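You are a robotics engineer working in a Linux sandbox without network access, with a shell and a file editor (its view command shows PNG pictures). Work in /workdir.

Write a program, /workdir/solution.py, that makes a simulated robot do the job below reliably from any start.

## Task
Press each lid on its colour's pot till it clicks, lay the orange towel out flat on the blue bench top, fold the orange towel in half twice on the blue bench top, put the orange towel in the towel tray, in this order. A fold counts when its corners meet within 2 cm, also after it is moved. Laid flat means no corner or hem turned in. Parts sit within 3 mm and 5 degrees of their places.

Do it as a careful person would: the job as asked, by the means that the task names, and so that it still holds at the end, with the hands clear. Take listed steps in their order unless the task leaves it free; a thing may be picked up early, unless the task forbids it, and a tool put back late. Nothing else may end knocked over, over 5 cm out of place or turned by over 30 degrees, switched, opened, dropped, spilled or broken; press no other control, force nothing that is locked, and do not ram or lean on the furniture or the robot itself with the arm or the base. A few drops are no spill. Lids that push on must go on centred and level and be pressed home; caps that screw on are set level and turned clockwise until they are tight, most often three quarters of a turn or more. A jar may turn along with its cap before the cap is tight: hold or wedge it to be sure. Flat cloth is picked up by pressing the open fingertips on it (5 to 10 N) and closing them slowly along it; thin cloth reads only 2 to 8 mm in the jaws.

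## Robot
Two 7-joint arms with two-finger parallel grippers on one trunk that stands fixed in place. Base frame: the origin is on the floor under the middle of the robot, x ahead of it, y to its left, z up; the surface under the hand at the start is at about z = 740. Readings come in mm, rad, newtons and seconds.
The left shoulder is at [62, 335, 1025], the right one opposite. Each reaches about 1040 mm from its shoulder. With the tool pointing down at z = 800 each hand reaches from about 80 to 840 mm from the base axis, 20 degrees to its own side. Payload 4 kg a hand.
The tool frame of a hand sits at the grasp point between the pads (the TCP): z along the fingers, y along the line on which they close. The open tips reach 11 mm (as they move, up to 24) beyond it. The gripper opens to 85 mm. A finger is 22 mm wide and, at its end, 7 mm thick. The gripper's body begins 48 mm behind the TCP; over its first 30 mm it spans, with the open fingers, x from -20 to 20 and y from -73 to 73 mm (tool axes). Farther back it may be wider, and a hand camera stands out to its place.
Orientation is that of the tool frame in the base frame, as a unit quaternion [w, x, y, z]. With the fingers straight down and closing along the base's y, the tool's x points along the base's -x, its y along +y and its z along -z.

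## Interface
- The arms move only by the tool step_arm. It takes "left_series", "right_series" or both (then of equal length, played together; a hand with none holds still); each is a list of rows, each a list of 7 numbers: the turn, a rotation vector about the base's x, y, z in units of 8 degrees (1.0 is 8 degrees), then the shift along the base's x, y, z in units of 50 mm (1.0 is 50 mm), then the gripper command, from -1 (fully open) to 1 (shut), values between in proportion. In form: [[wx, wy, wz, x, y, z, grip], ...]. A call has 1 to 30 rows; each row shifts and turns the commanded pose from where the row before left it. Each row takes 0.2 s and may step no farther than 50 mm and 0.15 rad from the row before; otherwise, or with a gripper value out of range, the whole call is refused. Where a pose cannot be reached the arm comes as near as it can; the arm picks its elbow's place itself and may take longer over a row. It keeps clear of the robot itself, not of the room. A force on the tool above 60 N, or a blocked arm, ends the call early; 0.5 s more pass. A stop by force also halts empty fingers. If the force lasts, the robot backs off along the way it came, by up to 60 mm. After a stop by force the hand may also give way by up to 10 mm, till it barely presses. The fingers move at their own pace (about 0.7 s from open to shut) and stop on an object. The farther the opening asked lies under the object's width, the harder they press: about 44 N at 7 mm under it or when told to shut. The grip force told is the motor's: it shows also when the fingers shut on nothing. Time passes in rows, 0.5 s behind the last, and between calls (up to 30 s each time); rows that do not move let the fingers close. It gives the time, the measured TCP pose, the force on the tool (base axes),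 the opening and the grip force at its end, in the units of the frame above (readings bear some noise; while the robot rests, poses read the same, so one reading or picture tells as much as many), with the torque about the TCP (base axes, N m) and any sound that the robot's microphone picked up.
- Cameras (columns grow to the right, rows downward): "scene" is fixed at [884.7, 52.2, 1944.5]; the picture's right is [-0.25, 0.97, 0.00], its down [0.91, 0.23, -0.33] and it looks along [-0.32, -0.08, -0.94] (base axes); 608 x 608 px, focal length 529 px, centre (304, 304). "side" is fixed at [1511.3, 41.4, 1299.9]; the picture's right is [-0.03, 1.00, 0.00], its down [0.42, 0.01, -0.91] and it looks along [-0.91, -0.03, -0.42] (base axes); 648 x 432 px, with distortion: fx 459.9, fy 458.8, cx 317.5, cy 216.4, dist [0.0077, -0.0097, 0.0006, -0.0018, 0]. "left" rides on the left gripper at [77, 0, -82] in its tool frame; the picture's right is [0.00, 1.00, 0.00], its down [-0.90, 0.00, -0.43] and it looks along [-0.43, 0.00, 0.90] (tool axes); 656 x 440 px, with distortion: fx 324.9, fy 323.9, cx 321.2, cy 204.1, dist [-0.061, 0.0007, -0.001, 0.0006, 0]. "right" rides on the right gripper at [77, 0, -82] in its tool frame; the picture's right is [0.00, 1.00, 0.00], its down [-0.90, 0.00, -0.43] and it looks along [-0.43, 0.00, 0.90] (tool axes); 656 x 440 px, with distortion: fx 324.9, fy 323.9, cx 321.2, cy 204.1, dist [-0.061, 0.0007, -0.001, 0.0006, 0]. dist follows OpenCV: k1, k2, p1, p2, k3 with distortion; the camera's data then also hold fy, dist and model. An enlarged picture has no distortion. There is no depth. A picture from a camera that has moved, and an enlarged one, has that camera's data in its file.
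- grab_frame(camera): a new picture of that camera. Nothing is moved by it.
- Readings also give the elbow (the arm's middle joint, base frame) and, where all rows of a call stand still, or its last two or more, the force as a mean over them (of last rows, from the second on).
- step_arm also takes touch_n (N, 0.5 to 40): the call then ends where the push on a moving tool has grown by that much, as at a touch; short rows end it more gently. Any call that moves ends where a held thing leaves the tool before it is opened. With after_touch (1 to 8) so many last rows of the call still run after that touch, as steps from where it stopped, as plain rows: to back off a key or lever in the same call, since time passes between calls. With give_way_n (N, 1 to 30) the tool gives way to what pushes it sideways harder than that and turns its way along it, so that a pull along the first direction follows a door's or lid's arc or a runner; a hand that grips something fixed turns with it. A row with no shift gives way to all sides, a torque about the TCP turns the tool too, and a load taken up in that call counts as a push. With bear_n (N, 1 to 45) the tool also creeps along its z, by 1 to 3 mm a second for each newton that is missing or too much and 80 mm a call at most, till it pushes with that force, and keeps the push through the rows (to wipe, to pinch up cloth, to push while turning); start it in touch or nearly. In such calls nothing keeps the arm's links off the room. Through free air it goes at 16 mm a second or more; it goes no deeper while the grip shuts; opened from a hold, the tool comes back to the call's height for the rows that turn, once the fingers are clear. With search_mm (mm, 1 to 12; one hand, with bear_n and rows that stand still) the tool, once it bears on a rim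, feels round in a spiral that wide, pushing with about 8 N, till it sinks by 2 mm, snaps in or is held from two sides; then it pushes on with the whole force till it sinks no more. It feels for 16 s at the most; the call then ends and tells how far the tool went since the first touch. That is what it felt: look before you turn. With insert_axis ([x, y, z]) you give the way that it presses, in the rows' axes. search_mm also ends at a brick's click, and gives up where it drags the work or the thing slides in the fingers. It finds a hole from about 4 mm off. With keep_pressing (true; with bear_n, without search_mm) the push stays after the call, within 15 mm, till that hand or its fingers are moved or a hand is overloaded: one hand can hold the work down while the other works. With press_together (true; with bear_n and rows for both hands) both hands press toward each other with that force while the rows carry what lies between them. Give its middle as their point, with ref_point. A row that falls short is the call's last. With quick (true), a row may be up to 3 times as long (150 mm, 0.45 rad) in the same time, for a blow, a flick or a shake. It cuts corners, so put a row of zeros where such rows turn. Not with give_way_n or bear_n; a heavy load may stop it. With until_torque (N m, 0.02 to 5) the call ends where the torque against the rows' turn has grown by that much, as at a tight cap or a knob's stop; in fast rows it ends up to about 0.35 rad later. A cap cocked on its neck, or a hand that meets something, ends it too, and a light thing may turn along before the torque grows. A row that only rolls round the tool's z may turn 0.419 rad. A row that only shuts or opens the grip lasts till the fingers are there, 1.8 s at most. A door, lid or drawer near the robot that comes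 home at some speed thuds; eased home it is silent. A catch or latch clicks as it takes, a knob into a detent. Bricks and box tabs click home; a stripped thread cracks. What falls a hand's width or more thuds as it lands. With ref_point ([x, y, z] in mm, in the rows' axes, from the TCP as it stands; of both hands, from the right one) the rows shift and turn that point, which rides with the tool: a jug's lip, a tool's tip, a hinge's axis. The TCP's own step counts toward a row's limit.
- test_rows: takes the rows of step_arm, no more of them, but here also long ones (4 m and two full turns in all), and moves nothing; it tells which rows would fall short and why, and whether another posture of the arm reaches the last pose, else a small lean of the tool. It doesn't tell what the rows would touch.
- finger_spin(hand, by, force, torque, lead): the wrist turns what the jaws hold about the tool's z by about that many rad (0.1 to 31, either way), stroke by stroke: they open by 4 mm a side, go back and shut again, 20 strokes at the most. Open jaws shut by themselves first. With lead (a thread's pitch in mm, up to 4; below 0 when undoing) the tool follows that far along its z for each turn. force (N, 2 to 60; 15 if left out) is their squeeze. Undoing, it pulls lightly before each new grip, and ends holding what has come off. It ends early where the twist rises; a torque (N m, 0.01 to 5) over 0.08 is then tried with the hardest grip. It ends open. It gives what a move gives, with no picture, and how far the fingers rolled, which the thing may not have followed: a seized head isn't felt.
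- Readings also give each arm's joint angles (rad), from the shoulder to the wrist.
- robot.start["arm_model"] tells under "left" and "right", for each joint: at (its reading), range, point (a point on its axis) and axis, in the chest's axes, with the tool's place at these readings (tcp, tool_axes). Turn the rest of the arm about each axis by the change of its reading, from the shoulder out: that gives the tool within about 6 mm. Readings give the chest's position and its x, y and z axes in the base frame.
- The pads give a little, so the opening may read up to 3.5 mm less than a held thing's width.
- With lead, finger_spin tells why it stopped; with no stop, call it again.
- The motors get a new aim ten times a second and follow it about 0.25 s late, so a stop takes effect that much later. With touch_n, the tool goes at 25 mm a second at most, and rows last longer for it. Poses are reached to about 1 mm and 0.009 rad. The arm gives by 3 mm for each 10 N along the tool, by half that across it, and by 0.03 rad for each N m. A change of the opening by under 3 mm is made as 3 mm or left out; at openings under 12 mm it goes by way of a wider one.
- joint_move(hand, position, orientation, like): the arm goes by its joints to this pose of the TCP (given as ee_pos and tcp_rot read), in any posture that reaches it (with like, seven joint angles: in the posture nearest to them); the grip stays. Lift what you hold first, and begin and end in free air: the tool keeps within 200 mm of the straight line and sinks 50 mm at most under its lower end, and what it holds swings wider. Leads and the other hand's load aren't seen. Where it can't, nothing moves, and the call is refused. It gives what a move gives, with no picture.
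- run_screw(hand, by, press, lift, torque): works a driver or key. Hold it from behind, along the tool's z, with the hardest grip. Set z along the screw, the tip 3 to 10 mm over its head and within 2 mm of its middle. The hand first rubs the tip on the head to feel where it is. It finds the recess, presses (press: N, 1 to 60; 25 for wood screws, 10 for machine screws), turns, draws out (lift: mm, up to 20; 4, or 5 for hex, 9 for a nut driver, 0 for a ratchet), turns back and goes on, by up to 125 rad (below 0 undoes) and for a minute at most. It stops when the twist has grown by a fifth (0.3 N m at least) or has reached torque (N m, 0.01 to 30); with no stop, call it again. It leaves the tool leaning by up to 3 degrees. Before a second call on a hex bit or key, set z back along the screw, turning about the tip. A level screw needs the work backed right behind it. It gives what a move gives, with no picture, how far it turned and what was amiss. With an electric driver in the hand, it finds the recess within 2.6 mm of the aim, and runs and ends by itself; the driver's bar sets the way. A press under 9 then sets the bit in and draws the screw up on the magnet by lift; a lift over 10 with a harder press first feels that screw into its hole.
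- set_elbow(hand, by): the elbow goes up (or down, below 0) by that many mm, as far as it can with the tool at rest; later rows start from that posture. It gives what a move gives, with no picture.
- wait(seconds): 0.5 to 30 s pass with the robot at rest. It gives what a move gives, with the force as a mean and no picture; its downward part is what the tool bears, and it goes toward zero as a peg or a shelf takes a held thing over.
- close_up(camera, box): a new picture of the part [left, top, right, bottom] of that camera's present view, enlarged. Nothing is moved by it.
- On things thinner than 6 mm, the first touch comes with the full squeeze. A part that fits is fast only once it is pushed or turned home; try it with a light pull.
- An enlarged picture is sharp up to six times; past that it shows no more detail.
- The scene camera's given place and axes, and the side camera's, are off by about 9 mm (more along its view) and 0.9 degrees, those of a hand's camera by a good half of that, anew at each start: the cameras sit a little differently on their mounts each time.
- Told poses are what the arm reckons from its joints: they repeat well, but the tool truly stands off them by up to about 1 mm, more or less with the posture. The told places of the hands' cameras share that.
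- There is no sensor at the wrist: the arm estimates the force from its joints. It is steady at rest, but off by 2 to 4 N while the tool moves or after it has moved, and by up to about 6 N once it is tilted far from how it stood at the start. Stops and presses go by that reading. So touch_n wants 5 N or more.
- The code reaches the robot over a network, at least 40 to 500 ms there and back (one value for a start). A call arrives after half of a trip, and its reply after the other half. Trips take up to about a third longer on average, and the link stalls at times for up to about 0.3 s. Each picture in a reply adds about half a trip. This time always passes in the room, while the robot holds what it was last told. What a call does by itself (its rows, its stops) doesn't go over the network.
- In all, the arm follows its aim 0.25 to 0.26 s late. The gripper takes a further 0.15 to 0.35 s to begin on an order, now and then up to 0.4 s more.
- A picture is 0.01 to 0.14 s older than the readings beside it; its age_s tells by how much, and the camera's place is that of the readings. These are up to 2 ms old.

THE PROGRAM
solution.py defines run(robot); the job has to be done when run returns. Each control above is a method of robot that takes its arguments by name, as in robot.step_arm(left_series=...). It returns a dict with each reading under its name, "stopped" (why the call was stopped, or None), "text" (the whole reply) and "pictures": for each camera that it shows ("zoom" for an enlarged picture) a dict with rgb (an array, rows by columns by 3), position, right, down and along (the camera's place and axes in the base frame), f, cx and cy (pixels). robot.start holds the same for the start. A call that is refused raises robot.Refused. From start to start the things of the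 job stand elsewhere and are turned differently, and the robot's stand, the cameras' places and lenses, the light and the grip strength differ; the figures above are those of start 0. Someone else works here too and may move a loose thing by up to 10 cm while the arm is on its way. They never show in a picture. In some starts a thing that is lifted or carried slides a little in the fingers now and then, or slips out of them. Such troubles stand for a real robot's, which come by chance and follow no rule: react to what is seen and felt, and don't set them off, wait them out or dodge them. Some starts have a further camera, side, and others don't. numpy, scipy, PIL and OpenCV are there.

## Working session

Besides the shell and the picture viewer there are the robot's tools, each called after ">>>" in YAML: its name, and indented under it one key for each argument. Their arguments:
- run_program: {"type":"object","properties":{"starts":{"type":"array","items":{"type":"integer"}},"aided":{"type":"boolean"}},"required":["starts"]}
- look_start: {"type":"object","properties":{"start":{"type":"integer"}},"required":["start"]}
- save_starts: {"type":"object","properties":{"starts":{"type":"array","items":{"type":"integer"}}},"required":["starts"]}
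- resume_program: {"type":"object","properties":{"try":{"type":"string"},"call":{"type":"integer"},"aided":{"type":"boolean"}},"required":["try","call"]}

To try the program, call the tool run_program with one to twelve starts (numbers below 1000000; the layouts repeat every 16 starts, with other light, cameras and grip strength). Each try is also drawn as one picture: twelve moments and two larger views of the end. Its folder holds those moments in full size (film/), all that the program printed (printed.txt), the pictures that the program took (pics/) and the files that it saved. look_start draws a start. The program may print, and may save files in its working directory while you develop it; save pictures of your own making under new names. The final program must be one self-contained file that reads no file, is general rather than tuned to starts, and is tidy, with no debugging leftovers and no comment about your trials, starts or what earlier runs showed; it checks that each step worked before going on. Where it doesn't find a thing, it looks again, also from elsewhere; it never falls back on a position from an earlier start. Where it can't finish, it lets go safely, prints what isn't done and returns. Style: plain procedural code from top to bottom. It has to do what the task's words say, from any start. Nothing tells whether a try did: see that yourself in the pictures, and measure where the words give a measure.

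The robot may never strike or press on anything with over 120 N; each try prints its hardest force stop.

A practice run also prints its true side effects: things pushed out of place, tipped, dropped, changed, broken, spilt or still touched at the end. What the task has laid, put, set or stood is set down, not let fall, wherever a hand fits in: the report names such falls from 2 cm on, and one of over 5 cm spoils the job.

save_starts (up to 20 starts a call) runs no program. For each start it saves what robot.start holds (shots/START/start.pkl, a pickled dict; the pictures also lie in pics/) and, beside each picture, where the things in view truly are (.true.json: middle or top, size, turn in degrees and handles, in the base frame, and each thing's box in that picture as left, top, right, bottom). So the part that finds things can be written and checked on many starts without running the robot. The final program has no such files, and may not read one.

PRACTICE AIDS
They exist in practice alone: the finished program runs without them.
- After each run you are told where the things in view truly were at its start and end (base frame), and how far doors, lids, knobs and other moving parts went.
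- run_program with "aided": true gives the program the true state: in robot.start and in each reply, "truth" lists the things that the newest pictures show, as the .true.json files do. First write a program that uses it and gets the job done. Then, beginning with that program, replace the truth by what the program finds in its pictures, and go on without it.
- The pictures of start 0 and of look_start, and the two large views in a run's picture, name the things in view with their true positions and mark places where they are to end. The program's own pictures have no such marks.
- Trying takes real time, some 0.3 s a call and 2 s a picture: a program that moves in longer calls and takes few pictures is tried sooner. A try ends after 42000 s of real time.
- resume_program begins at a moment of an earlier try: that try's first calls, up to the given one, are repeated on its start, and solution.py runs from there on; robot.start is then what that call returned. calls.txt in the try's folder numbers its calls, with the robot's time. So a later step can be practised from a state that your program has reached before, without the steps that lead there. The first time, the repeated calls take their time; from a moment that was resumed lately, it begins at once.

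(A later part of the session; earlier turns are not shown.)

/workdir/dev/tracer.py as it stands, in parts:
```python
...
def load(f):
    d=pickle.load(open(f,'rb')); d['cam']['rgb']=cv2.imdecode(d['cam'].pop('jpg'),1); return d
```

View /workdir/v/a.png

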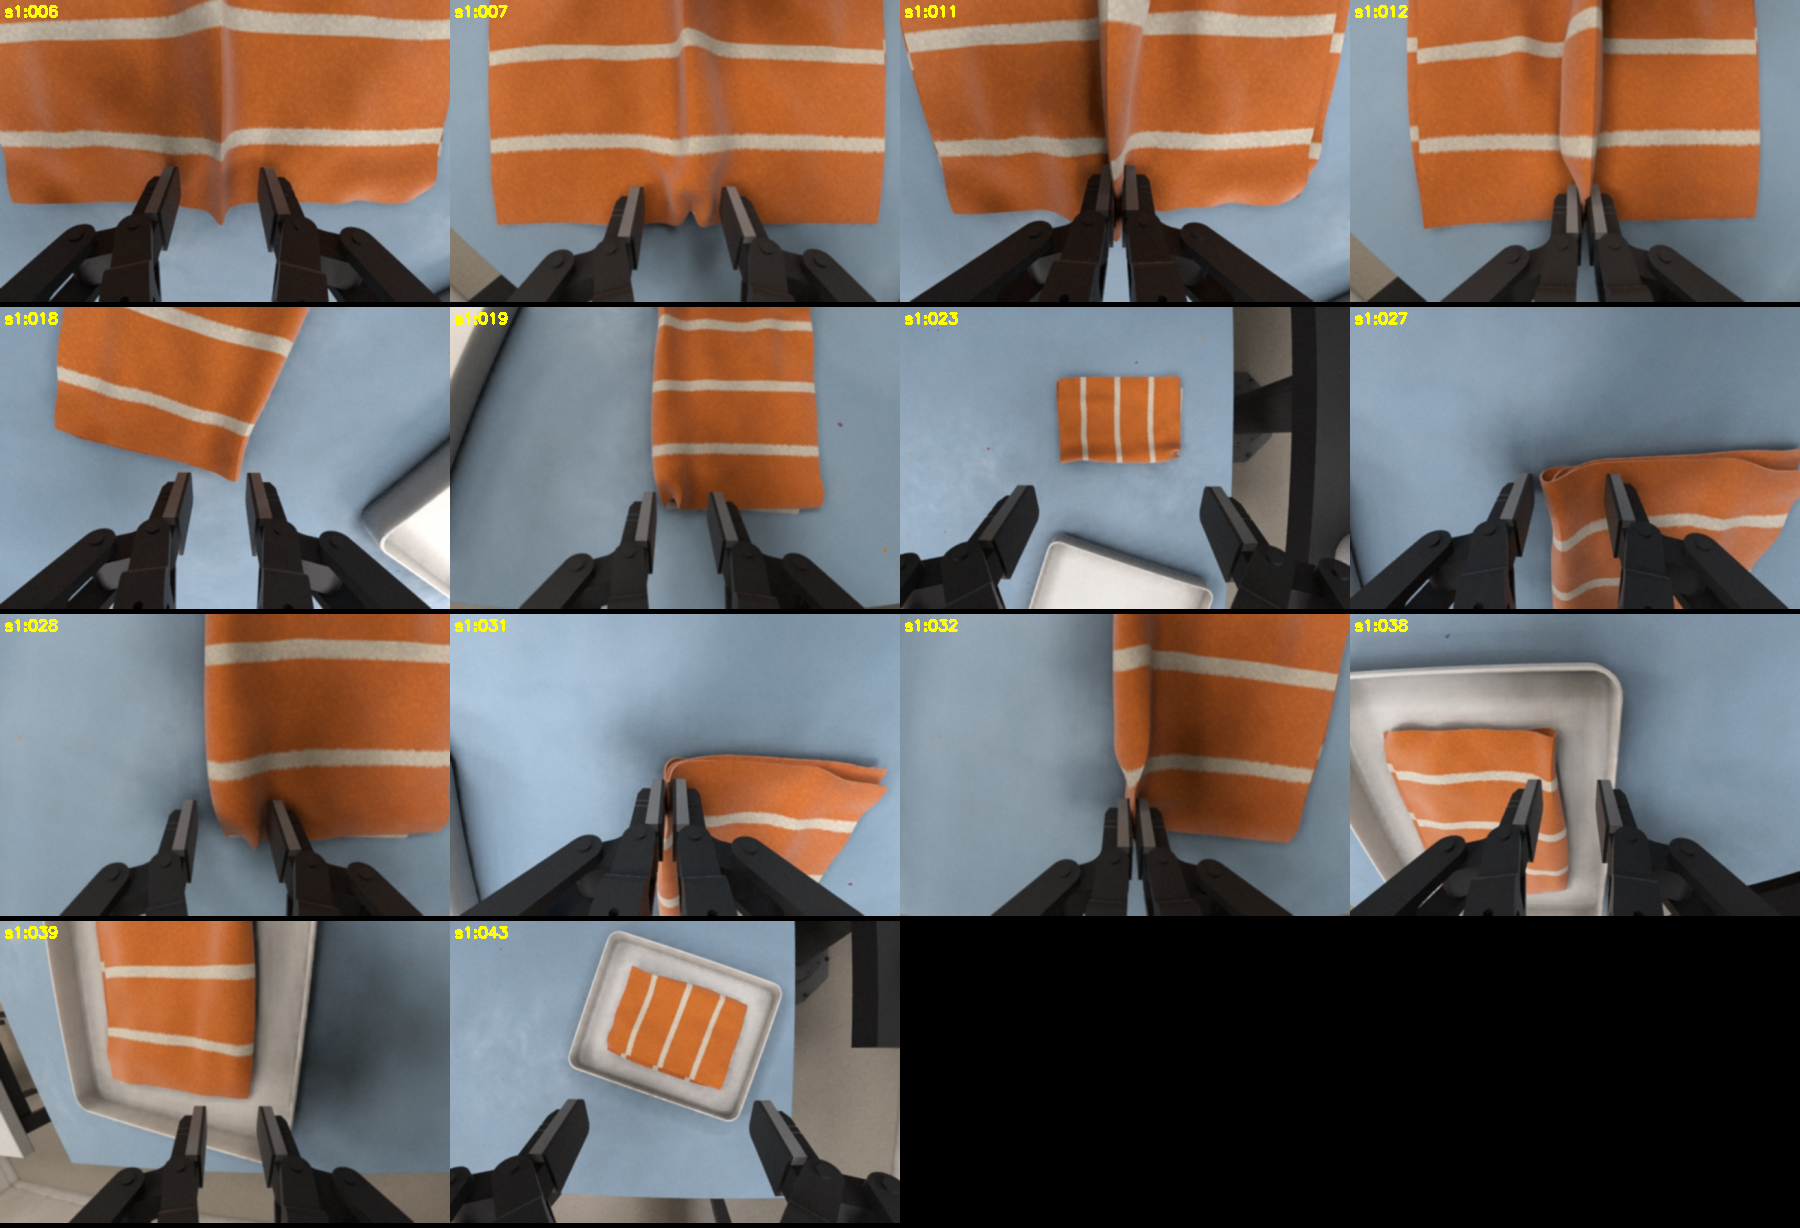

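```bash
cd /workdir; python3 - <<'E'
import json,glob,numpy as np
for n in range(16):
    T={}
    for f in sorted(glob.glob(f'/workdir/shots/{n}/pics/*.true.json')): T.update({t['name']:t for t in json.load(open(f))['things']})
    b=T['blue bench top']['top']; t=T['tray']; a=np.radians(t['yaw']); edge=t['top'][1]-120*abs(np.sin(a))-150*abs(np.cos(a))
    rack=b[1]-270
    print(n,'near',b[0]-350,'rack edge',rack,'tray edge',round(edge),'middle',round((edge+rack)/2),'half',round((edge-rack)/2),'tray',t['top'][:2],round((t['yaw']+180)%180-90))
E
grep -h "^## strip" runs/028*/trace.txt; sed -n '/^13 step/,/^17 step/p' runs/037_start1/trace.txt | cut -c1-170
```

```text
0 near 330.0 rack edge -370.0 tray edge 167 middle -102 half 268 tray [636.0, 304.0] -7
1 near 330.0 rack edge -220.0 tray edge 272 middle 26 half 246 tray [537.0, 434.0] -19
2 near 330.0 rack edge -220.0 tray edge 286 middle 33 half 253 tray [600.0, 435.0] 12
3 near 230.0 rack edge -220.0 tray edge 235 middle 7 half 227 tray [439.0, 381.0] 11
4 near 280.0 rack edge -270.0 tray edge 263 middle -4 half 266 tray [594.0, 427.0] -20
5 near 280.0 rack edge -320.0 tray edge 169 middle -76 half 244 tray [523.0, 333.0] 20
6 near 280.0 rack edge -270.0 tray edge 206 middle -32 half 238 tray [552.0, 352.0] 11
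7 near 330.0 rack edge -270.0 tray edge 208 middle -31 half 239 tray [626.0, 357.0] -12
8 near 230.0 rack edge -370.0 tray edge 83 middle -143 half 227 tray [529.0, 254.0] 24
9 near 330.0 rack edge -370.0 tray edge 196 middle -87 half 283 tray [592.0, 329.0] -5
10 near 380.0 rack edge -320.0 tray edge 133 middle -94 half 226 tray [673.0, 253.0] 0
11 near 280.0 rack edge -320.0 tray edge 217 middle -51 half 269 tray [454.0, 350.0] 5
12 near 380.0 rack edge -320.0 tray edge 128 middle -96 half 224 tray [666.0, 261.0] -5
13 near 380.0 rack edge -420.0 tray edge 21 middle -200 half 220 tray [572.0, 151.0] 4
14 near 280.0 rack edge -370.0 tray edge 128 middle -121 half 249 tray [574.0, 279.0] -13
15 near 330.0 rack edge -320.0 tray edge 183 middle -69 half 251 tray [598.0, 358.0] 27
## strip 321.0 [-369.  166.]
## strip 321.0 [-218.  291.]
## strip 222.0 [-221.  233.]
## strip 272.0 [-318.  170.]
## strip 223.0 [-369.   82.]
## strip 370.0 [-321.  137.]
## strip 370.0 [-421.   23.]
## strip 272.0 [-370.  126.]
## strip 321.0 [-321.  184.]
13 step carry<hoist left_=2 right=2 t=296.2 real=417
     l [585.7, 76.4, 794.6] F=[-1.2, -0.9, -0.1] w=4.0 g=36.6 q=[0.1, 1.1, -0.8, 1.2, 0.6, 1.1, 1.6]
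     r [445.7, -40.1, 796.7] F=[-0.7, 0.7, 0.3] w=4.0 g=8.9 q=[0.6, 0.6, -0.1, 2.2, -0.2, -0.0, 0.3]
     towel [[530, 167, 743], [667, 9, 753], [674, 5, 741], [527, 170, 742]] open=0.38 top=804.0
14 step carry<hoist left_=13 right=13 t=299.5 real=472
     l [603.3, -109.1, 913.9] F=[-0.4, 1.4, 1.1] w=4.0 g=36.6 q=[0.5, 1.1, -0.8, 0.6, 0.7, 1.5, 2.2]
     r [422.1, -110.3, 915.8] F=[-1.1, 3.0, -0.4] w=4.0 g=9.2 q=[1.7, 0.5, 1.3, 2.2, -0.5, 0.3, -0.2]
     towel [[617, -106, 776], [623, -144, 788], [634, -113, 781], [620, -115, 774]] open=0.09 top=923.0
## REL hanging [(98, 4, 36), (104, -34, 48), (115, -3, 41), (101, -5, 34)] most 40 flat 38 top 923.0 [(4.0, 36.6, 1.1), (4.0, 9.2, -0.4)]
15 step carry left_=4 right=4 t=301.0 real=493
     l [603.6, -109.1, 897.6] F=[1.2, -0.3, 1.7] w=4.0 g=36.3 q=[0.5, 1.1, -0.8, 0.6, 0.7, 1.5, 2.2]
     r [423.4, -110.3, 897.9] F=[-1.2, 1.5, 0.4] w=4.0 g=9.2 q=[1.7, 0.5, 1.2, 2.3, -0.6, 0.3, -0.1]
     towel [[618, -104, 760], [624, -144, 771], [634, -113, 764], [622, -115, 758]] open=0.09 top=906.0
16 step carry left_=15 right=15 t=305.1 real=558
     l [604.8, 113.9, 776.3] F=[-3.6, -1.6, 8.7] w=4.0 g=37.7 q=[0.0, 1.1, -0.8, 1.3, 0.8, 1.1, 2.0]
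     r [423.2, 115.4, 774.2] F=[0.7, 0.1, 1.8] w=4.0 g=9.0 q=[1.6, 1.0, 0.8, 1.7, -0.5, 0.4, -0.7]
     towel [[627, 21, 742], [628, 5, 755], [637, 7, 742], [628, 8, 741]] open=0.22 top=782.0
## REL laid [(108, -92, 2), (109, -108, 15), (118, -106, 2), (109, -105, 1)] most 21 flat 17 top 782.0 [(4.0, 37.7, 8.7), (4.0, 9.0, 1.8)]
17 step  left_=6 right=6 t=306.9 real=583
```

```bash
cd /workdir && wc -l src/*.py dev/*.py && cat build.py && cat src/10_motion.py
```

```text
   216 src/10_motion.py
    76 src/20_seeing.py
   239 src/30_lids.py
   110 src/35_bench.py
   179 src/40_towelsight.py
   246 src/50_handling.py
   202 src/60_spread.py
   126 src/70_fold.py
    25 src/90_run.py
    12 dev/brief.py
    36 dev/calib.py
    31 dev/calib2.py
    30 dev/common.py
    10 dev/crop.py
    21 dev/dry.py
    24 dev/exp1.py
    19 dev/exp10.py
    18 dev/exp11.py
    16 dev/exp12.py
    21 dev/exp13.py
    35 dev/exp14.py
    42 dev/exp2.py
    50 dev/exp3.py
    11 dev/exp4.py
     8 dev/exp5.py
    11 dev/exp6.py
    10 dev/exp7.py
     8 dev/exp8.py
    18 dev/exp9.py
    16 dev/grips.py
    16 dev/layouts.py
   137 dev/lib.py
    26 dev/lidstat.py
    16 dev/ov.py
    13 dev/pinches.py
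    12 dev/prof.py
    17 dev/pstat.py
    47 dev/reach.py
    11 dev/shapetest.py
    18 dev/sheet.py
    17 dev/show.py
    30 dev/story.py
    39 dev/tracer.py
    31 dev/traytest.py
    15 dev/tri.py
    10 dev/tri2.py
    37 dev/viz.py
    13 dev/who.py
    13 dev/zoom.py
  2384 total
"""build.py [final] [runfile]: joins src/*.py into solution.py"""
import sys,glob,re
final='final' in sys.argv
alt=[a for a in sys.argv[1:] if a.endswith('.py')]
files=sorted(glob.glob('/workdir/src/[0-9]*.py'))
text=''.join(open(f).read() for f in files)+''.join('\n\n'+open(f).read() for f in alt)
if final: text=''.join(l for l in text.splitlines(True) if not l.rstrip().endswith('#dev'))
else: text=text.replace('import cv2\n',"import sys; sys.path.insert(0,'/workdir/dev')\nfrom tracer import Trace\nnote=lambda *a:None\nimport cv2\n",1)
open('/workdir/solution.py','w').write(text)
compile(text,'solution.py','exec'); print(len(text.splitlines()),'lines')
"""Caps the four paint pots, then spreads the towel, folds it twice and lays it in the tray.

Lengths are in mm and angles in degrees, in the base frame. A pose of a hand is an array of seven:
the place of its TCP (3), the lean of its fingers toward x and y (2), its yaw and its opening.
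"""
import cv2
import numpy as np
from scipy.optimize import least_squares
from scipy.spatial.transform import Rotation

HANDS = ("left", "right")
SIDE = {"left": 1, "right": -1}
OTHER = {"left": "right", "right": "left"}
SHOULDER = {"left": np.array([62.0, 335.0, 1025.0]), "right": np.array([62.0, -335.0, 1025.0])}
UPPER_ARM, FOREARM, HAND_LENGTH = 421.0, 314.0, 310.0
FINGERS_DOWN = np.diag([-1.0, 1.0, -1.0])
CAMERA_PLACE = np.array([77.0, 0.0, -82.0])
SIGHT_LINE = np.array([-0.391, 0.0, 0.921])   # through a hand camera's picture, a little above its middle
UP = np.array([0.0, 0.0, 1.0])
BENCH = 740.0
OPEN = 85.0

state = {}   # the robot, its latest reply, and what has been found out about the room
aim = {}     # the pose that each hand was last brought to
mount = {}   # how each hand camera sits off its told place: a shift and a turn in tool axes


class Trouble(Exception):
    """The job cannot go on."""


# ---------------------------------------------------------------- geometry

def length(vector):
    return float(np.linalg.norm(vector))


def unit(vector):
    return np.asarray(vector, float) / max(length(vector), 1e-9)


def heading(angle):
    return np.array([np.cos(np.radians(angle)), np.sin(np.radians(angle))])


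def left_of(direction):
    return np.array([-direction[1], direction[0]])


def angle_of(vector):
    return float(np.degrees(np.arctan2(vector[1], vector[0])))


def wrap(angle, period=360):
    return (angle + period / 2) % period - period / 2


def bearing(hand, place):
    """The direction from the hand's shoulder to a place."""
    return angle_of(np.asarray(place)[:2] - SHOULDER[hand][:2])


def pose(place, z, yaw, opening, lean=(0, 0)):
    return np.array([place[0], place[1], z, lean[0], lean[1], yaw, opening], float)


def shifted(old, shift=(0, 0, 0), opening=None):
    new = old.copy()
    new[:len(shift)] += shift
    if opening is not None:
        new[6] = opening
    return new


def tool_axes(at):
    lean = Rotation.from_rotvec([at[4], -at[3], 0], degrees=True)
    return (lean * Rotation.from_euler("z", at[5], degrees=True)).as_matrix() @ FINGERS_DOWN


def tip_reach(opening):
    """How far the fingertips stand beyond the TCP."""
    return np.sqrt(57.15 ** 2 - (opening / 2 - 6) ** 2) - 32.85


def within_reach(hand, at):
    """Whether the arm gets there with its elbow up, neither stretched out nor too bent at the wrist."""
    fingers = tool_axes(at)[:, 2]
    wrist = at[:3] - HAND_LENGTH * fingers - SHOULDER[hand]
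    far = length(wrist)
    if not 260 < far < 712:
        return False
    bend = np.arccos((FOREARM ** 2 + far ** 2 - UPPER_ARM ** 2) / (2 * FOREARM * far))
    rise = np.arctan2(wrist[2], length(wrist[:2])) - bend
    forearm = np.append(unit(wrist[:2]) * np.cos(rise), np.sin(rise))
    return forearm @ fingers > np.cos(np.radians(103))


def leant_out(hand, at):
    """The pose with its fingers leant away from the shoulder, or toward it, as far as reaching it takes."""
    outward = heading(bearing(hand, at))
    for lean in sorted(range(-30, 80, 2), key=abs):
        new = shifted(at, [0, 0, 0, *(lean * outward)])
        if within_reach(hand, new):
            return new
    return at


# ---------------------------------------------------------------- motion

def reading(hand, name):
    return np.array(state["reply"][hand + "_" + name], float)


def measured_axes(hand):
    return Rotation.from_quat(np.roll(reading(hand, "tcp_rot"), -1)).as_matrix()


def adopt_measured_pose(hand):
    axes = measured_axes(hand)
    lean = unit(axes[:2, 2]) * np.degrees(np.arccos(np.clip(-axes[2, 2], -1, 1)))
    upright = Rotation.from_rotvec([-lean[1], lean[0], 0], degrees=True).as_matrix() @ axes
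    yaw = aim[hand][5] + wrap(angle_of(-upright[:, 0]) - aim[hand][5])
    aim[hand] = np.array([*reading(hand, "ee_pos"), *lean, yaw, aim[hand][6]])


def row_between(old, new):
    turn = Rotation.from_matrix(tool_axes(new) @ tool_axes(old).T).as_rotvec(degrees=True)
    grip = np.clip(1 - 2 * new[6] / OPEN, -1, 1)
    return [float(value) for value in (*(turn / 8), *((new[:3] - old[:3]) / 50), grip)]


def move(*legs, step=45.0, **options):
    """Moves through the legs and tells whether the end was reached.

    A leg is a dict of poses by hand. It may also set its own "step" a row, or its least number of "rows".
    """
    hands = [hand for hand in HANDS if any(hand in leg for leg in legs)]
    track = [{hand: aim[hand] for hand in hands}]
    for leg in legs:
        start = track[-1]
        change = {hand: leg.get(hand, start[hand]) - start[hand] for hand in hands}
        rows = max(max(length(way[:3]) / leg.get("step", step), (length(way[3:5]) + abs(way[5])) / 8)
                   for way in change.values())
        rows = max(leg.get("rows", 1), int(np.ceil(rows - 1e-6)))
        for row in range(1, rows + 1):
            track.append({hand: shifted(start[hand], way[:6] * row / rows, start[hand][6] + way[6])
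                          for hand, way in change.items()})
    state["told"] = ""
    for first in range(0, len(track) - 1, 30):
        part = track[first:first + 31]
        series = {hand + "_series": [row_between(old[hand], new[hand]) for old, new in zip(part, part[1:])]
                  for hand in hands}
        state["reply"] = state["robot"].step_arm(**series, **options)
        state["told"] += state["reply"]["text"]
        aim.update(part[-1])
        cut_short = bool(state["reply"]["stopped"]) or "out of reach" in state["reply"]["text"]
        if cut_short:
            break
    for hand in hands:
        adopt_measured_pose(hand)
    return not cut_short


def set_opening(hands, opening):
    move({hand: shifted(aim[hand], opening=opening) for hand in hands})


def swing_to(hand, at):
    """Goes to a pose in free air by the joints, which also brings the elbow up."""
    posture = [-np.radians(bearing(hand, at)), 0.45, 0.0, 1.5, 0.0, 1.2, 0.0]
    orientation = np.roll(Rotation.from_matrix(tool_axes(at)).as_quat(), 1)
    try:
        state["reply"] = state["robot"].joint_move(
            hand=hand, position=at[:3].tolist(), orientation=orientation.tolist(), like=posture)
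    except state["robot"].Refused:
        return False
    aim[hand] = shifted(at, opening=aim[hand][6])
    adopt_measured_pose(hand)
    return length(aim[hand][:3] - at[:3]) < 10


def travel(hand, to, height=870.0):
    """Takes an empty hand to a pose, crossing the bench at a safe height."""
    def raised(at):
        return leant_out(hand, shifted(at, [0, 0, max(0.0, height - at[2])]))

    legs = [{hand: raised(aim[hand])}] if aim[hand][2] < height - 1 else []
    legs += [{hand: raised(to)}] if to[2] < height - 1 else []
    if move(*legs, {hand: to}):
        return True
    move({hand: shifted(aim[hand], [0, 0, max(0.0, 930 - aim[hand][2])])})
    above = raised(shifted(to, [0, 0, max(0.0, 930 - to[2])]))
    return swing_to(hand, above) and move({hand: to})


def rest_pose(hand):
    place = SHOULDER[hand][:2] + [330, SIDE[hand] * 220]
    return pose(place, 1000, bearing(hand, place) + 180, OPEN)


def park(hand):
    if length(aim[hand][:3] - rest_pose(hand)[:3]) > 30:
        travel(hand, rest_pose(hand))


def take_over(robot):
    """Starts both arms off from their resting places with the elbows up."""
    state.clear()
    state.update(robot=robot, reply=robot.start, told="", twist={})
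    for hand in HANDS:
        aim[hand] = pose((0, 0), 0, 180, OPEN)
        mount[hand] = np.zeros(6)
        adopt_measured_pose(hand)
    for hand in HANDS:
        if not swing_to(hand, rest_pose(hand)):
            park(hand)
```

```bash
cd /workdir && cat src/20_seeing.py src/30_lids.py
```

```text
# ---------------------------------------------------------------- seeing

def view_pose(hand, target, distance, turn=0.0):
    """The pose whose camera looks at a point from that distance, as steeply as the arm's reach lets it."""
    outward = bearing(hand, target)
    for extra in range(0, 60, 3):
        lean = 23 * heading(outward + turn) + extra * heading(outward)
        at = pose((0, 0), 0, outward + 180 + turn, OPEN, lean)
        at[:3] = target - tool_axes(at) @ (CAMERA_PLACE + distance * SIGHT_LINE)
        if within_reach(hand, at):
            break
    return at


def snap(hand):
    """A picture from the hand's camera, with the camera's place and axes put right."""
    move({hand: aim[hand]})
    picture = state["robot"].grab_frame(camera=hand)["pictures"][hand]
    tool = measured_axes(hand)
    told_axes = np.column_stack([picture["right"], picture["down"], picture["along"]])
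    smooth = cv2.GaussianBlur(picture["rgb"], (0, 0), 0.8).astype(np.float32) / 255
    return {
        "hand": hand, "tool": tool, "rgb": smooth, "hsv": cv2.cvtColor(smooth, cv2.COLOR_RGB2HSV),
        "place": np.array(picture["position"]) + tool @ mount[hand][:3],
        "axes": Rotation.from_rotvec(tool @ mount[hand][3:]).as_matrix() @ told_axes,
        "lens": np.array([[picture["f"], 0, picture["cx"]],
                          [0, picture.get("fy", picture["f"]), picture["cy"]], [0, 0, 1]], float),
        "distortion": np.array(picture.get("dist", np.zeros(5)), float)}


def look(hand, place, z, distance, turn=0.0):
    travel(hand, view_pose(hand, np.array([place[0], place[1], z]), distance, turn))
    return snap(hand)


def on_level(view, pixels, z):
    """Where the rays through these pixels meet the level z."""
    flat = cv2.undistortPoints(np.reshape(pixels, (-1, 1, 2)).astype(float), view["lens"], view["distortion"])
    rays = np.column_stack([flat[:, 0], np.ones(len(flat))]) @ view["axes"].T
    return view["place"][:2] + rays[:, :2] * (z - view["place"][2]) / np.minimum(rays[:, 2:], -0.05)


def to_pixels(view, points):
    local = (np.reshape(points, (-1, 3)) - view["place"]) @ view["axes"]
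    flat = local[:, :2] / np.maximum(local[:, 2:], 1.0)
    square = np.minimum((flat ** 2).sum(1, keepdims=True), 3.0)
    k1, k2, p1, p2, k3 = view["distortion"]
    bent = flat * (1 + square * (k1 + square * (k2 + square * k3)) + 2 * flat @ [[p2], [p1]]) + square * [p2, p1]
    return bent * np.diag(view["lens"])[:2] + view["lens"][:2, 2]


def sample(view, image, points):
    """The values of an image of this view at some points of the room."""
    columns, rows = np.round(to_pixels(view, points)).astype(int).T
    return image[rows.clip(0, image.shape[0] - 1), columns.clip(0, image.shape[1] - 1)]


def outlines(mask, least_area):
    found = cv2.findContours(mask.astype(np.uint8), cv2.RETR_EXTERNAL, cv2.CHAIN_APPROX_NONE)[0]
    return [outline[:, 0] for outline in found if cv2.contourArea(outline) > least_area]


def tinted(hsv, hue, spread, least_saturation):
    return (np.abs(wrap(hsv[..., 0] - hue)) < spread) & (hsv[..., 1] > least_saturation) & (hsv[..., 2] > 0.1)


def fit_circle(points):
    """Centre, radius and scatter of the circle through some points."""
    middle = points.mean(0)
    offsets = points - middle
    terms = np.column_stack([2 * offsets, np.ones(len(points))])
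    centre = middle + np.linalg.lstsq(terms, (offsets ** 2).sum(1), rcond=None)[0][:2]
    radii = np.linalg.norm(points - centre, axis=1)
    return centre, radii.mean(), radii.std()


# ---------------------------------------------------------------- pots and lids

PAINTS = {"red": (1, 10, 0.42), "yellow": (50, 12, 0.55), "green": (110, 30, 0.35), "purple": (270, 28, 0.35)}
POT_TOP, PAINT_RADIUS = BENCH + 46, 17.9
LID_MIDDLE, LID_RADIUS = BENCH + 6, 24.5
POT_SIDE_SPOTS = [(480, -420), (720, -420), (420, -620), (650, -620), (450, -220), (720, -220)]


def discs(view, colour, z, radius, tolerance):
    """Centres of the round patches of a colour that would have about that radius at the level z."""
    mask = tinted(view["hsv"], *PAINTS[colour]).astype(np.uint8)
    centres = []
    for outline in outlines(cv2.morphologyEx(mask, cv2.MORPH_OPEN, np.ones((3, 3))), 120):
        centre, size, scatter = fit_circle(on_level(view, outline, z))
        if abs(size / radius - 1) < tolerance and scatter < 0.055 * radius:
            centres.append(centre)
    return centres


def colour_at(view, colour, place, z):
    """Whether a lid's colour shows all round a place, as it does when the lid lies there."""
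    ring = [np.append(place + 17 * heading(angle), z) for angle in range(0, 360, 30)]
    return sample(view, tinted(view["hsv"], *PAINTS[colour][:2], 0.2), ring).mean() > 0.8


def nearest(places, to, within):
    close = [place for place in places if length(place - to) < within]
    return min(close, key=lambda place: length(place - to)) if close else None


def note_lids(view):
    """Remembers the lids that lie on the bench in this view; gives those seen."""
    seen = {}
    for colour in PAINTS:
        for centre in discs(view, colour, LID_MIDDLE, LID_RADIUS + 0.7, 0.09):
            if all(length(centre - pot) > 45 for pot in state["pots"].values()):
                seen[colour] = centre
    state["lids"].update(seen)
    return seen


def find_pots():
    pots = state["pots"]
    for turn in (0, 70, -70):
        for spot in POT_SIDE_SPOTS:
            view = look("right", spot, POT_TOP, 420, turn)
            for colour in PAINTS:
                for centre in discs(view, colour, POT_TOP, PAINT_RADIUS, 0.13):
                    pots.setdefault(colour, centre)
            if len(pots) == len(PAINTS):
                return
    raise Trouble("not all pots were found")


def calibrate(hand, viewpoints):
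    """Finds how a hand's camera sits on its mount by looking at the open pots from several sides.

    The right hand also measures where the pots stand; the left one takes their places as given.
    """
    colours = list(PAINTS)
    pots = np.array([state["pots"][colour] for colour in colours])
    sightings = []
    for count, (offset, distance, turn) in enumerate(viewpoints, 1):
        view = look(hand, pots.mean(0) + offset, POT_TOP, distance, turn)
        for index, colour in enumerate(colours):
            centre = nearest(discs(view, colour, POT_TOP, PAINT_RADIUS, 0.15), pots[index], 35)
            if centre is not None:
                sightings.append((index, view, np.append(centre, POT_TOP) - view["place"]))
        if count >= 5 and len(sightings) >= 16:
            break
    if len(sightings) < 6:
        raise Trouble(f"the {hand} camera does not see the pots")

    def misfit(guess):
        misses = [guess[:3] / 20, guess[3:6] * 40, guess[6:] * (0.001 if hand == "right" else 10)]
        for index, view, ray in sightings:
            place = view["place"] + view["tool"] @ guess[:3]
            ray = Rotation.from_rotvec(view["tool"] @ guess[3:6]).apply(ray)
            hit = place + ray * (POT_TOP - place[2]) / ray[2]
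            misses.append(hit[:2] - pots[index] - guess[6:].reshape(-1, 2)[index])
        return np.concatenate(misses)

    best = least_squares(misfit, np.zeros(6 + pots.size), x_scale="jac", loss="soft_l1").x
    note('calib', hand, len(sightings), np.round(best[:3], 1), np.round(np.degrees(best[3:6]), 2), 'rms', misfit(best)[14:].std().round(2), np.round(pots + best[6:].reshape(-1, 2), 1).tolist())  #dev
    mount[hand] = best[:6]
    state["pots"] = dict(zip(colours, pots + best[6:].reshape(-1, 2)))


def survey():
    state.update(pots={}, lids={})
    find_pots()
    calibrate("right", [((0, -70), 190, -90), ((0, 40), 260, -80), ((0, 0), 380, 0), ((0, -40), 230, 90),
                        ((0, 70), 190, 80), ((70, 0), 220, 40), ((-70, 0), 220, -40)])
    for spot in POT_SIDE_SPOTS[:2]:
        note_lids(look("right", spot, BENCH, 430))
    park("right")
    move({"right": shifted(aim["right"], [-100, -60, 0])})
    calibrate("left", [((0, 0), 330, 0), ((0, 20), 230, -50), ((0, 0), 280, 60), ((-40, 30), 200, 10),
                       ((60, 30), 260, -20), ((0, 60), 300, 30), ((-60, 0), 320, -60)])
    park("left")


def find_lid(colour):
    """Looks round until the lid is seen on the bench: where it lay last, then all over this side."""
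    spots = [state["lids"].pop(colour)] if colour in state["lids"] else []
    for turn in (0, 70, -70):
        for spot in spots + POT_SIDE_SPOTS:
            if colour in note_lids(look("right", spot, BENCH, 430, turn)):
                return
    raise Trouble(f"the {colour} lid was not found")


def lid_grip(colour):
    """The pose that takes a lid by its rim with the most room for the fingers.

    A far lid is reached by leaning about the closing line, which keeps it level between the pads.
    """
    lid = state["lids"][colour]
    pots = np.array(list(state["pots"].values()))
    middle, along = pots.mean(0), np.linalg.svd(pots - pots.mean(0))[2][0]
    rack = [(middle + along * way, 32, 42) for way in np.arange(-140, 141, 20)]
    others = [(place, LID_RADIUS, 42) for name, place in state["lids"].items() if name != colour]
    obstacles = rack + others + [(pot, LID_RADIUS + 8, 68) for pot in pots]
    choices = []
    for turn in range(-90, 91, 10):
        yaw = bearing("right", lid) + 180 + turn
        closing, across = heading(yaw + 90), heading(yaw + 180)
        room = min(length(np.maximum(np.abs([(place - lid) @ closing, (place - lid) @ across]) - [span, 11], 0))
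                   - radius for place, radius, span in obstacles)
        for lean in range(0, 46, 3):
            at = pose(lid, BENCH + 2.5 + 11 * np.sin(np.radians(lean)), yaw, 64, lean * across)
            at[:3] -= tool_axes(at)[:, 2] * tip_reach(2 * LID_RADIUS)
            if within_reach("right", at) and within_reach("right", shifted(at, [0, 0, 90])):
                choices.append((min(room, 15) - 0.3 * lean - 0.02 * abs(turn), at))
                break
    if not choices:
        raise Trouble(f"the {colour} lid is out of reach")
    return max(choices, key=lambda choice: choice[0])[1]


def holds_lid():
    return abs(reading("right", "gripper_width") - 2 * LID_RADIUS + 1) < 4


def pick_lid(colour):
    """Takes a lid off the bench; gives the pose it was taken in, or None."""
    if colour not in state["lids"]:
        find_lid(colour)
    for _ in range(4):
        expected = state["lids"][colour]
        travel("right", shifted(lid_grip(colour), [0, 0, 90], OPEN))
        if colour not in note_lids(snap("right")):
            if not any(colour in note_lids(look("right", expected, BENCH, 240, turn)) for turn in (60, -60)):
                find_lid(colour)
        if length(state["lids"][colour] - expected) > 15:
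            continue
        grip = lid_grip(colour)
        note('lid', colour, np.round(state['lids'][colour], 1), np.round(grip, 1))  #dev
        travel("right", shifted(grip, [0, 0, 24]), height=grip[2] + 70)
        if colour_at(snap("right"), colour, state["lids"][colour], BENCH + 12):
            break
    else:
        return None
    move({"right": grip}, step=5, touch_n=7)
    if reading("right", "ee_pos")[2] < grip[2] + 4:
        set_opening(["right"], 0)
        if holds_lid():
            return grip
        set_opening(["right"], grip[6])
    move({"right": shifted(aim["right"], [0, 0, 90])})
    return None


def heard_click():
    return any("heard" in line and ("snap" in line or "click" in line) for line in state["told"].splitlines())


def press_down(most, stroke):
    """Pushes down in short strokes till there is a click or that many newtons; tells whether it clicked."""
    for _ in range(8):
        if heard_click() or reading("right", "ft_force")[2] > most:
            break
        if not move({"right": shifted(aim["right"], [0, 0, -stroke])}, step=stroke / 2):
            break
    return heard_click()


def set_lid_on(colour, grip):
    """Carries the held lid to its pot and seats it; gives None if it was lost, else whether it clicked."""
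    lid, pot = state["lids"].pop(colour), state["pots"][colour]
    turn = wrap(bearing("right", pot) - bearing("right", lid))
    spin = Rotation.from_euler("z", turn, degrees=True).as_matrix()[:2, :2]
    seat = pose(pot + spin @ (grip[:2] - lid), grip[2] + POT_TOP - BENCH, grip[5] + turn, 0, spin @ grip[3:5])
    lifted = shifted(aim["right"], [0, 0, POT_TOP - BENCH + 12])
    aside = shifted(seat, [*(45 * heading(seat[5])), 14])
    clicked = None
    if move({"right": lifted}, {"right": aside}, step=30) and holds_lid():
        seen = nearest(discs(snap("right"), colour, POT_TOP, PAINT_RADIUS, 0.1), pot, 120)
        note('pot', colour, np.round(pot, 1), seen)  #dev
        if seen is not None and length(seen - pot) > 3:
            seat = shifted(seat, seen - pot)
            state["pots"][colour] = seen
        if move({"right": shifted(seat, [0, 0, 12])}, {"right": shifted(seat, [0, 0, 3])}, step=15) and holds_lid():
            move({"right": shifted(seat, [0, 0, -12])}, step=2, touch_n=6)
            clicked = press_down(9, 2.5)
    set_opening(["right"], grip[6])
    move({"right": shifted(aim["right"], [0, 0, 45])})
    return clicked


def press_lid_home(colour):
    """Presses the middle of a seated lid with the shut fingertips; tells whether it clicked."""
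    pot = state["pots"][colour]
    on_top = pose(pot, POT_TOP + 5 + tip_reach(0), bearing("right", pot) + 180, 0)
    if not travel("right", shifted(on_top, [0, 0, 30]), height=on_top[2] + 30):
        return False
    set_opening(["right"], 0)
    move({"right": shifted(on_top, [0, 0, 8])}, step=15)
    move({"right": shifted(on_top, [0, 0, -3])}, step=3, touch_n=6)
    clicked = press_down(44, 3.5)
    move({"right": shifted(on_top, [0, 0, 60])})
    return clicked


def cap_pot(colour):
    for _ in range(5):
        grip = pick_lid(colour)
        clicked = None if grip is None else set_lid_on(colour, grip)
        if clicked is not None and (clicked or press_lid_home(colour)):
            return
    raise Trouble(f"the {colour} lid did not click onto its pot")


def cap_pots():
    for colour in PAINTS:
        cap_pot(colour)
    park("right")
```

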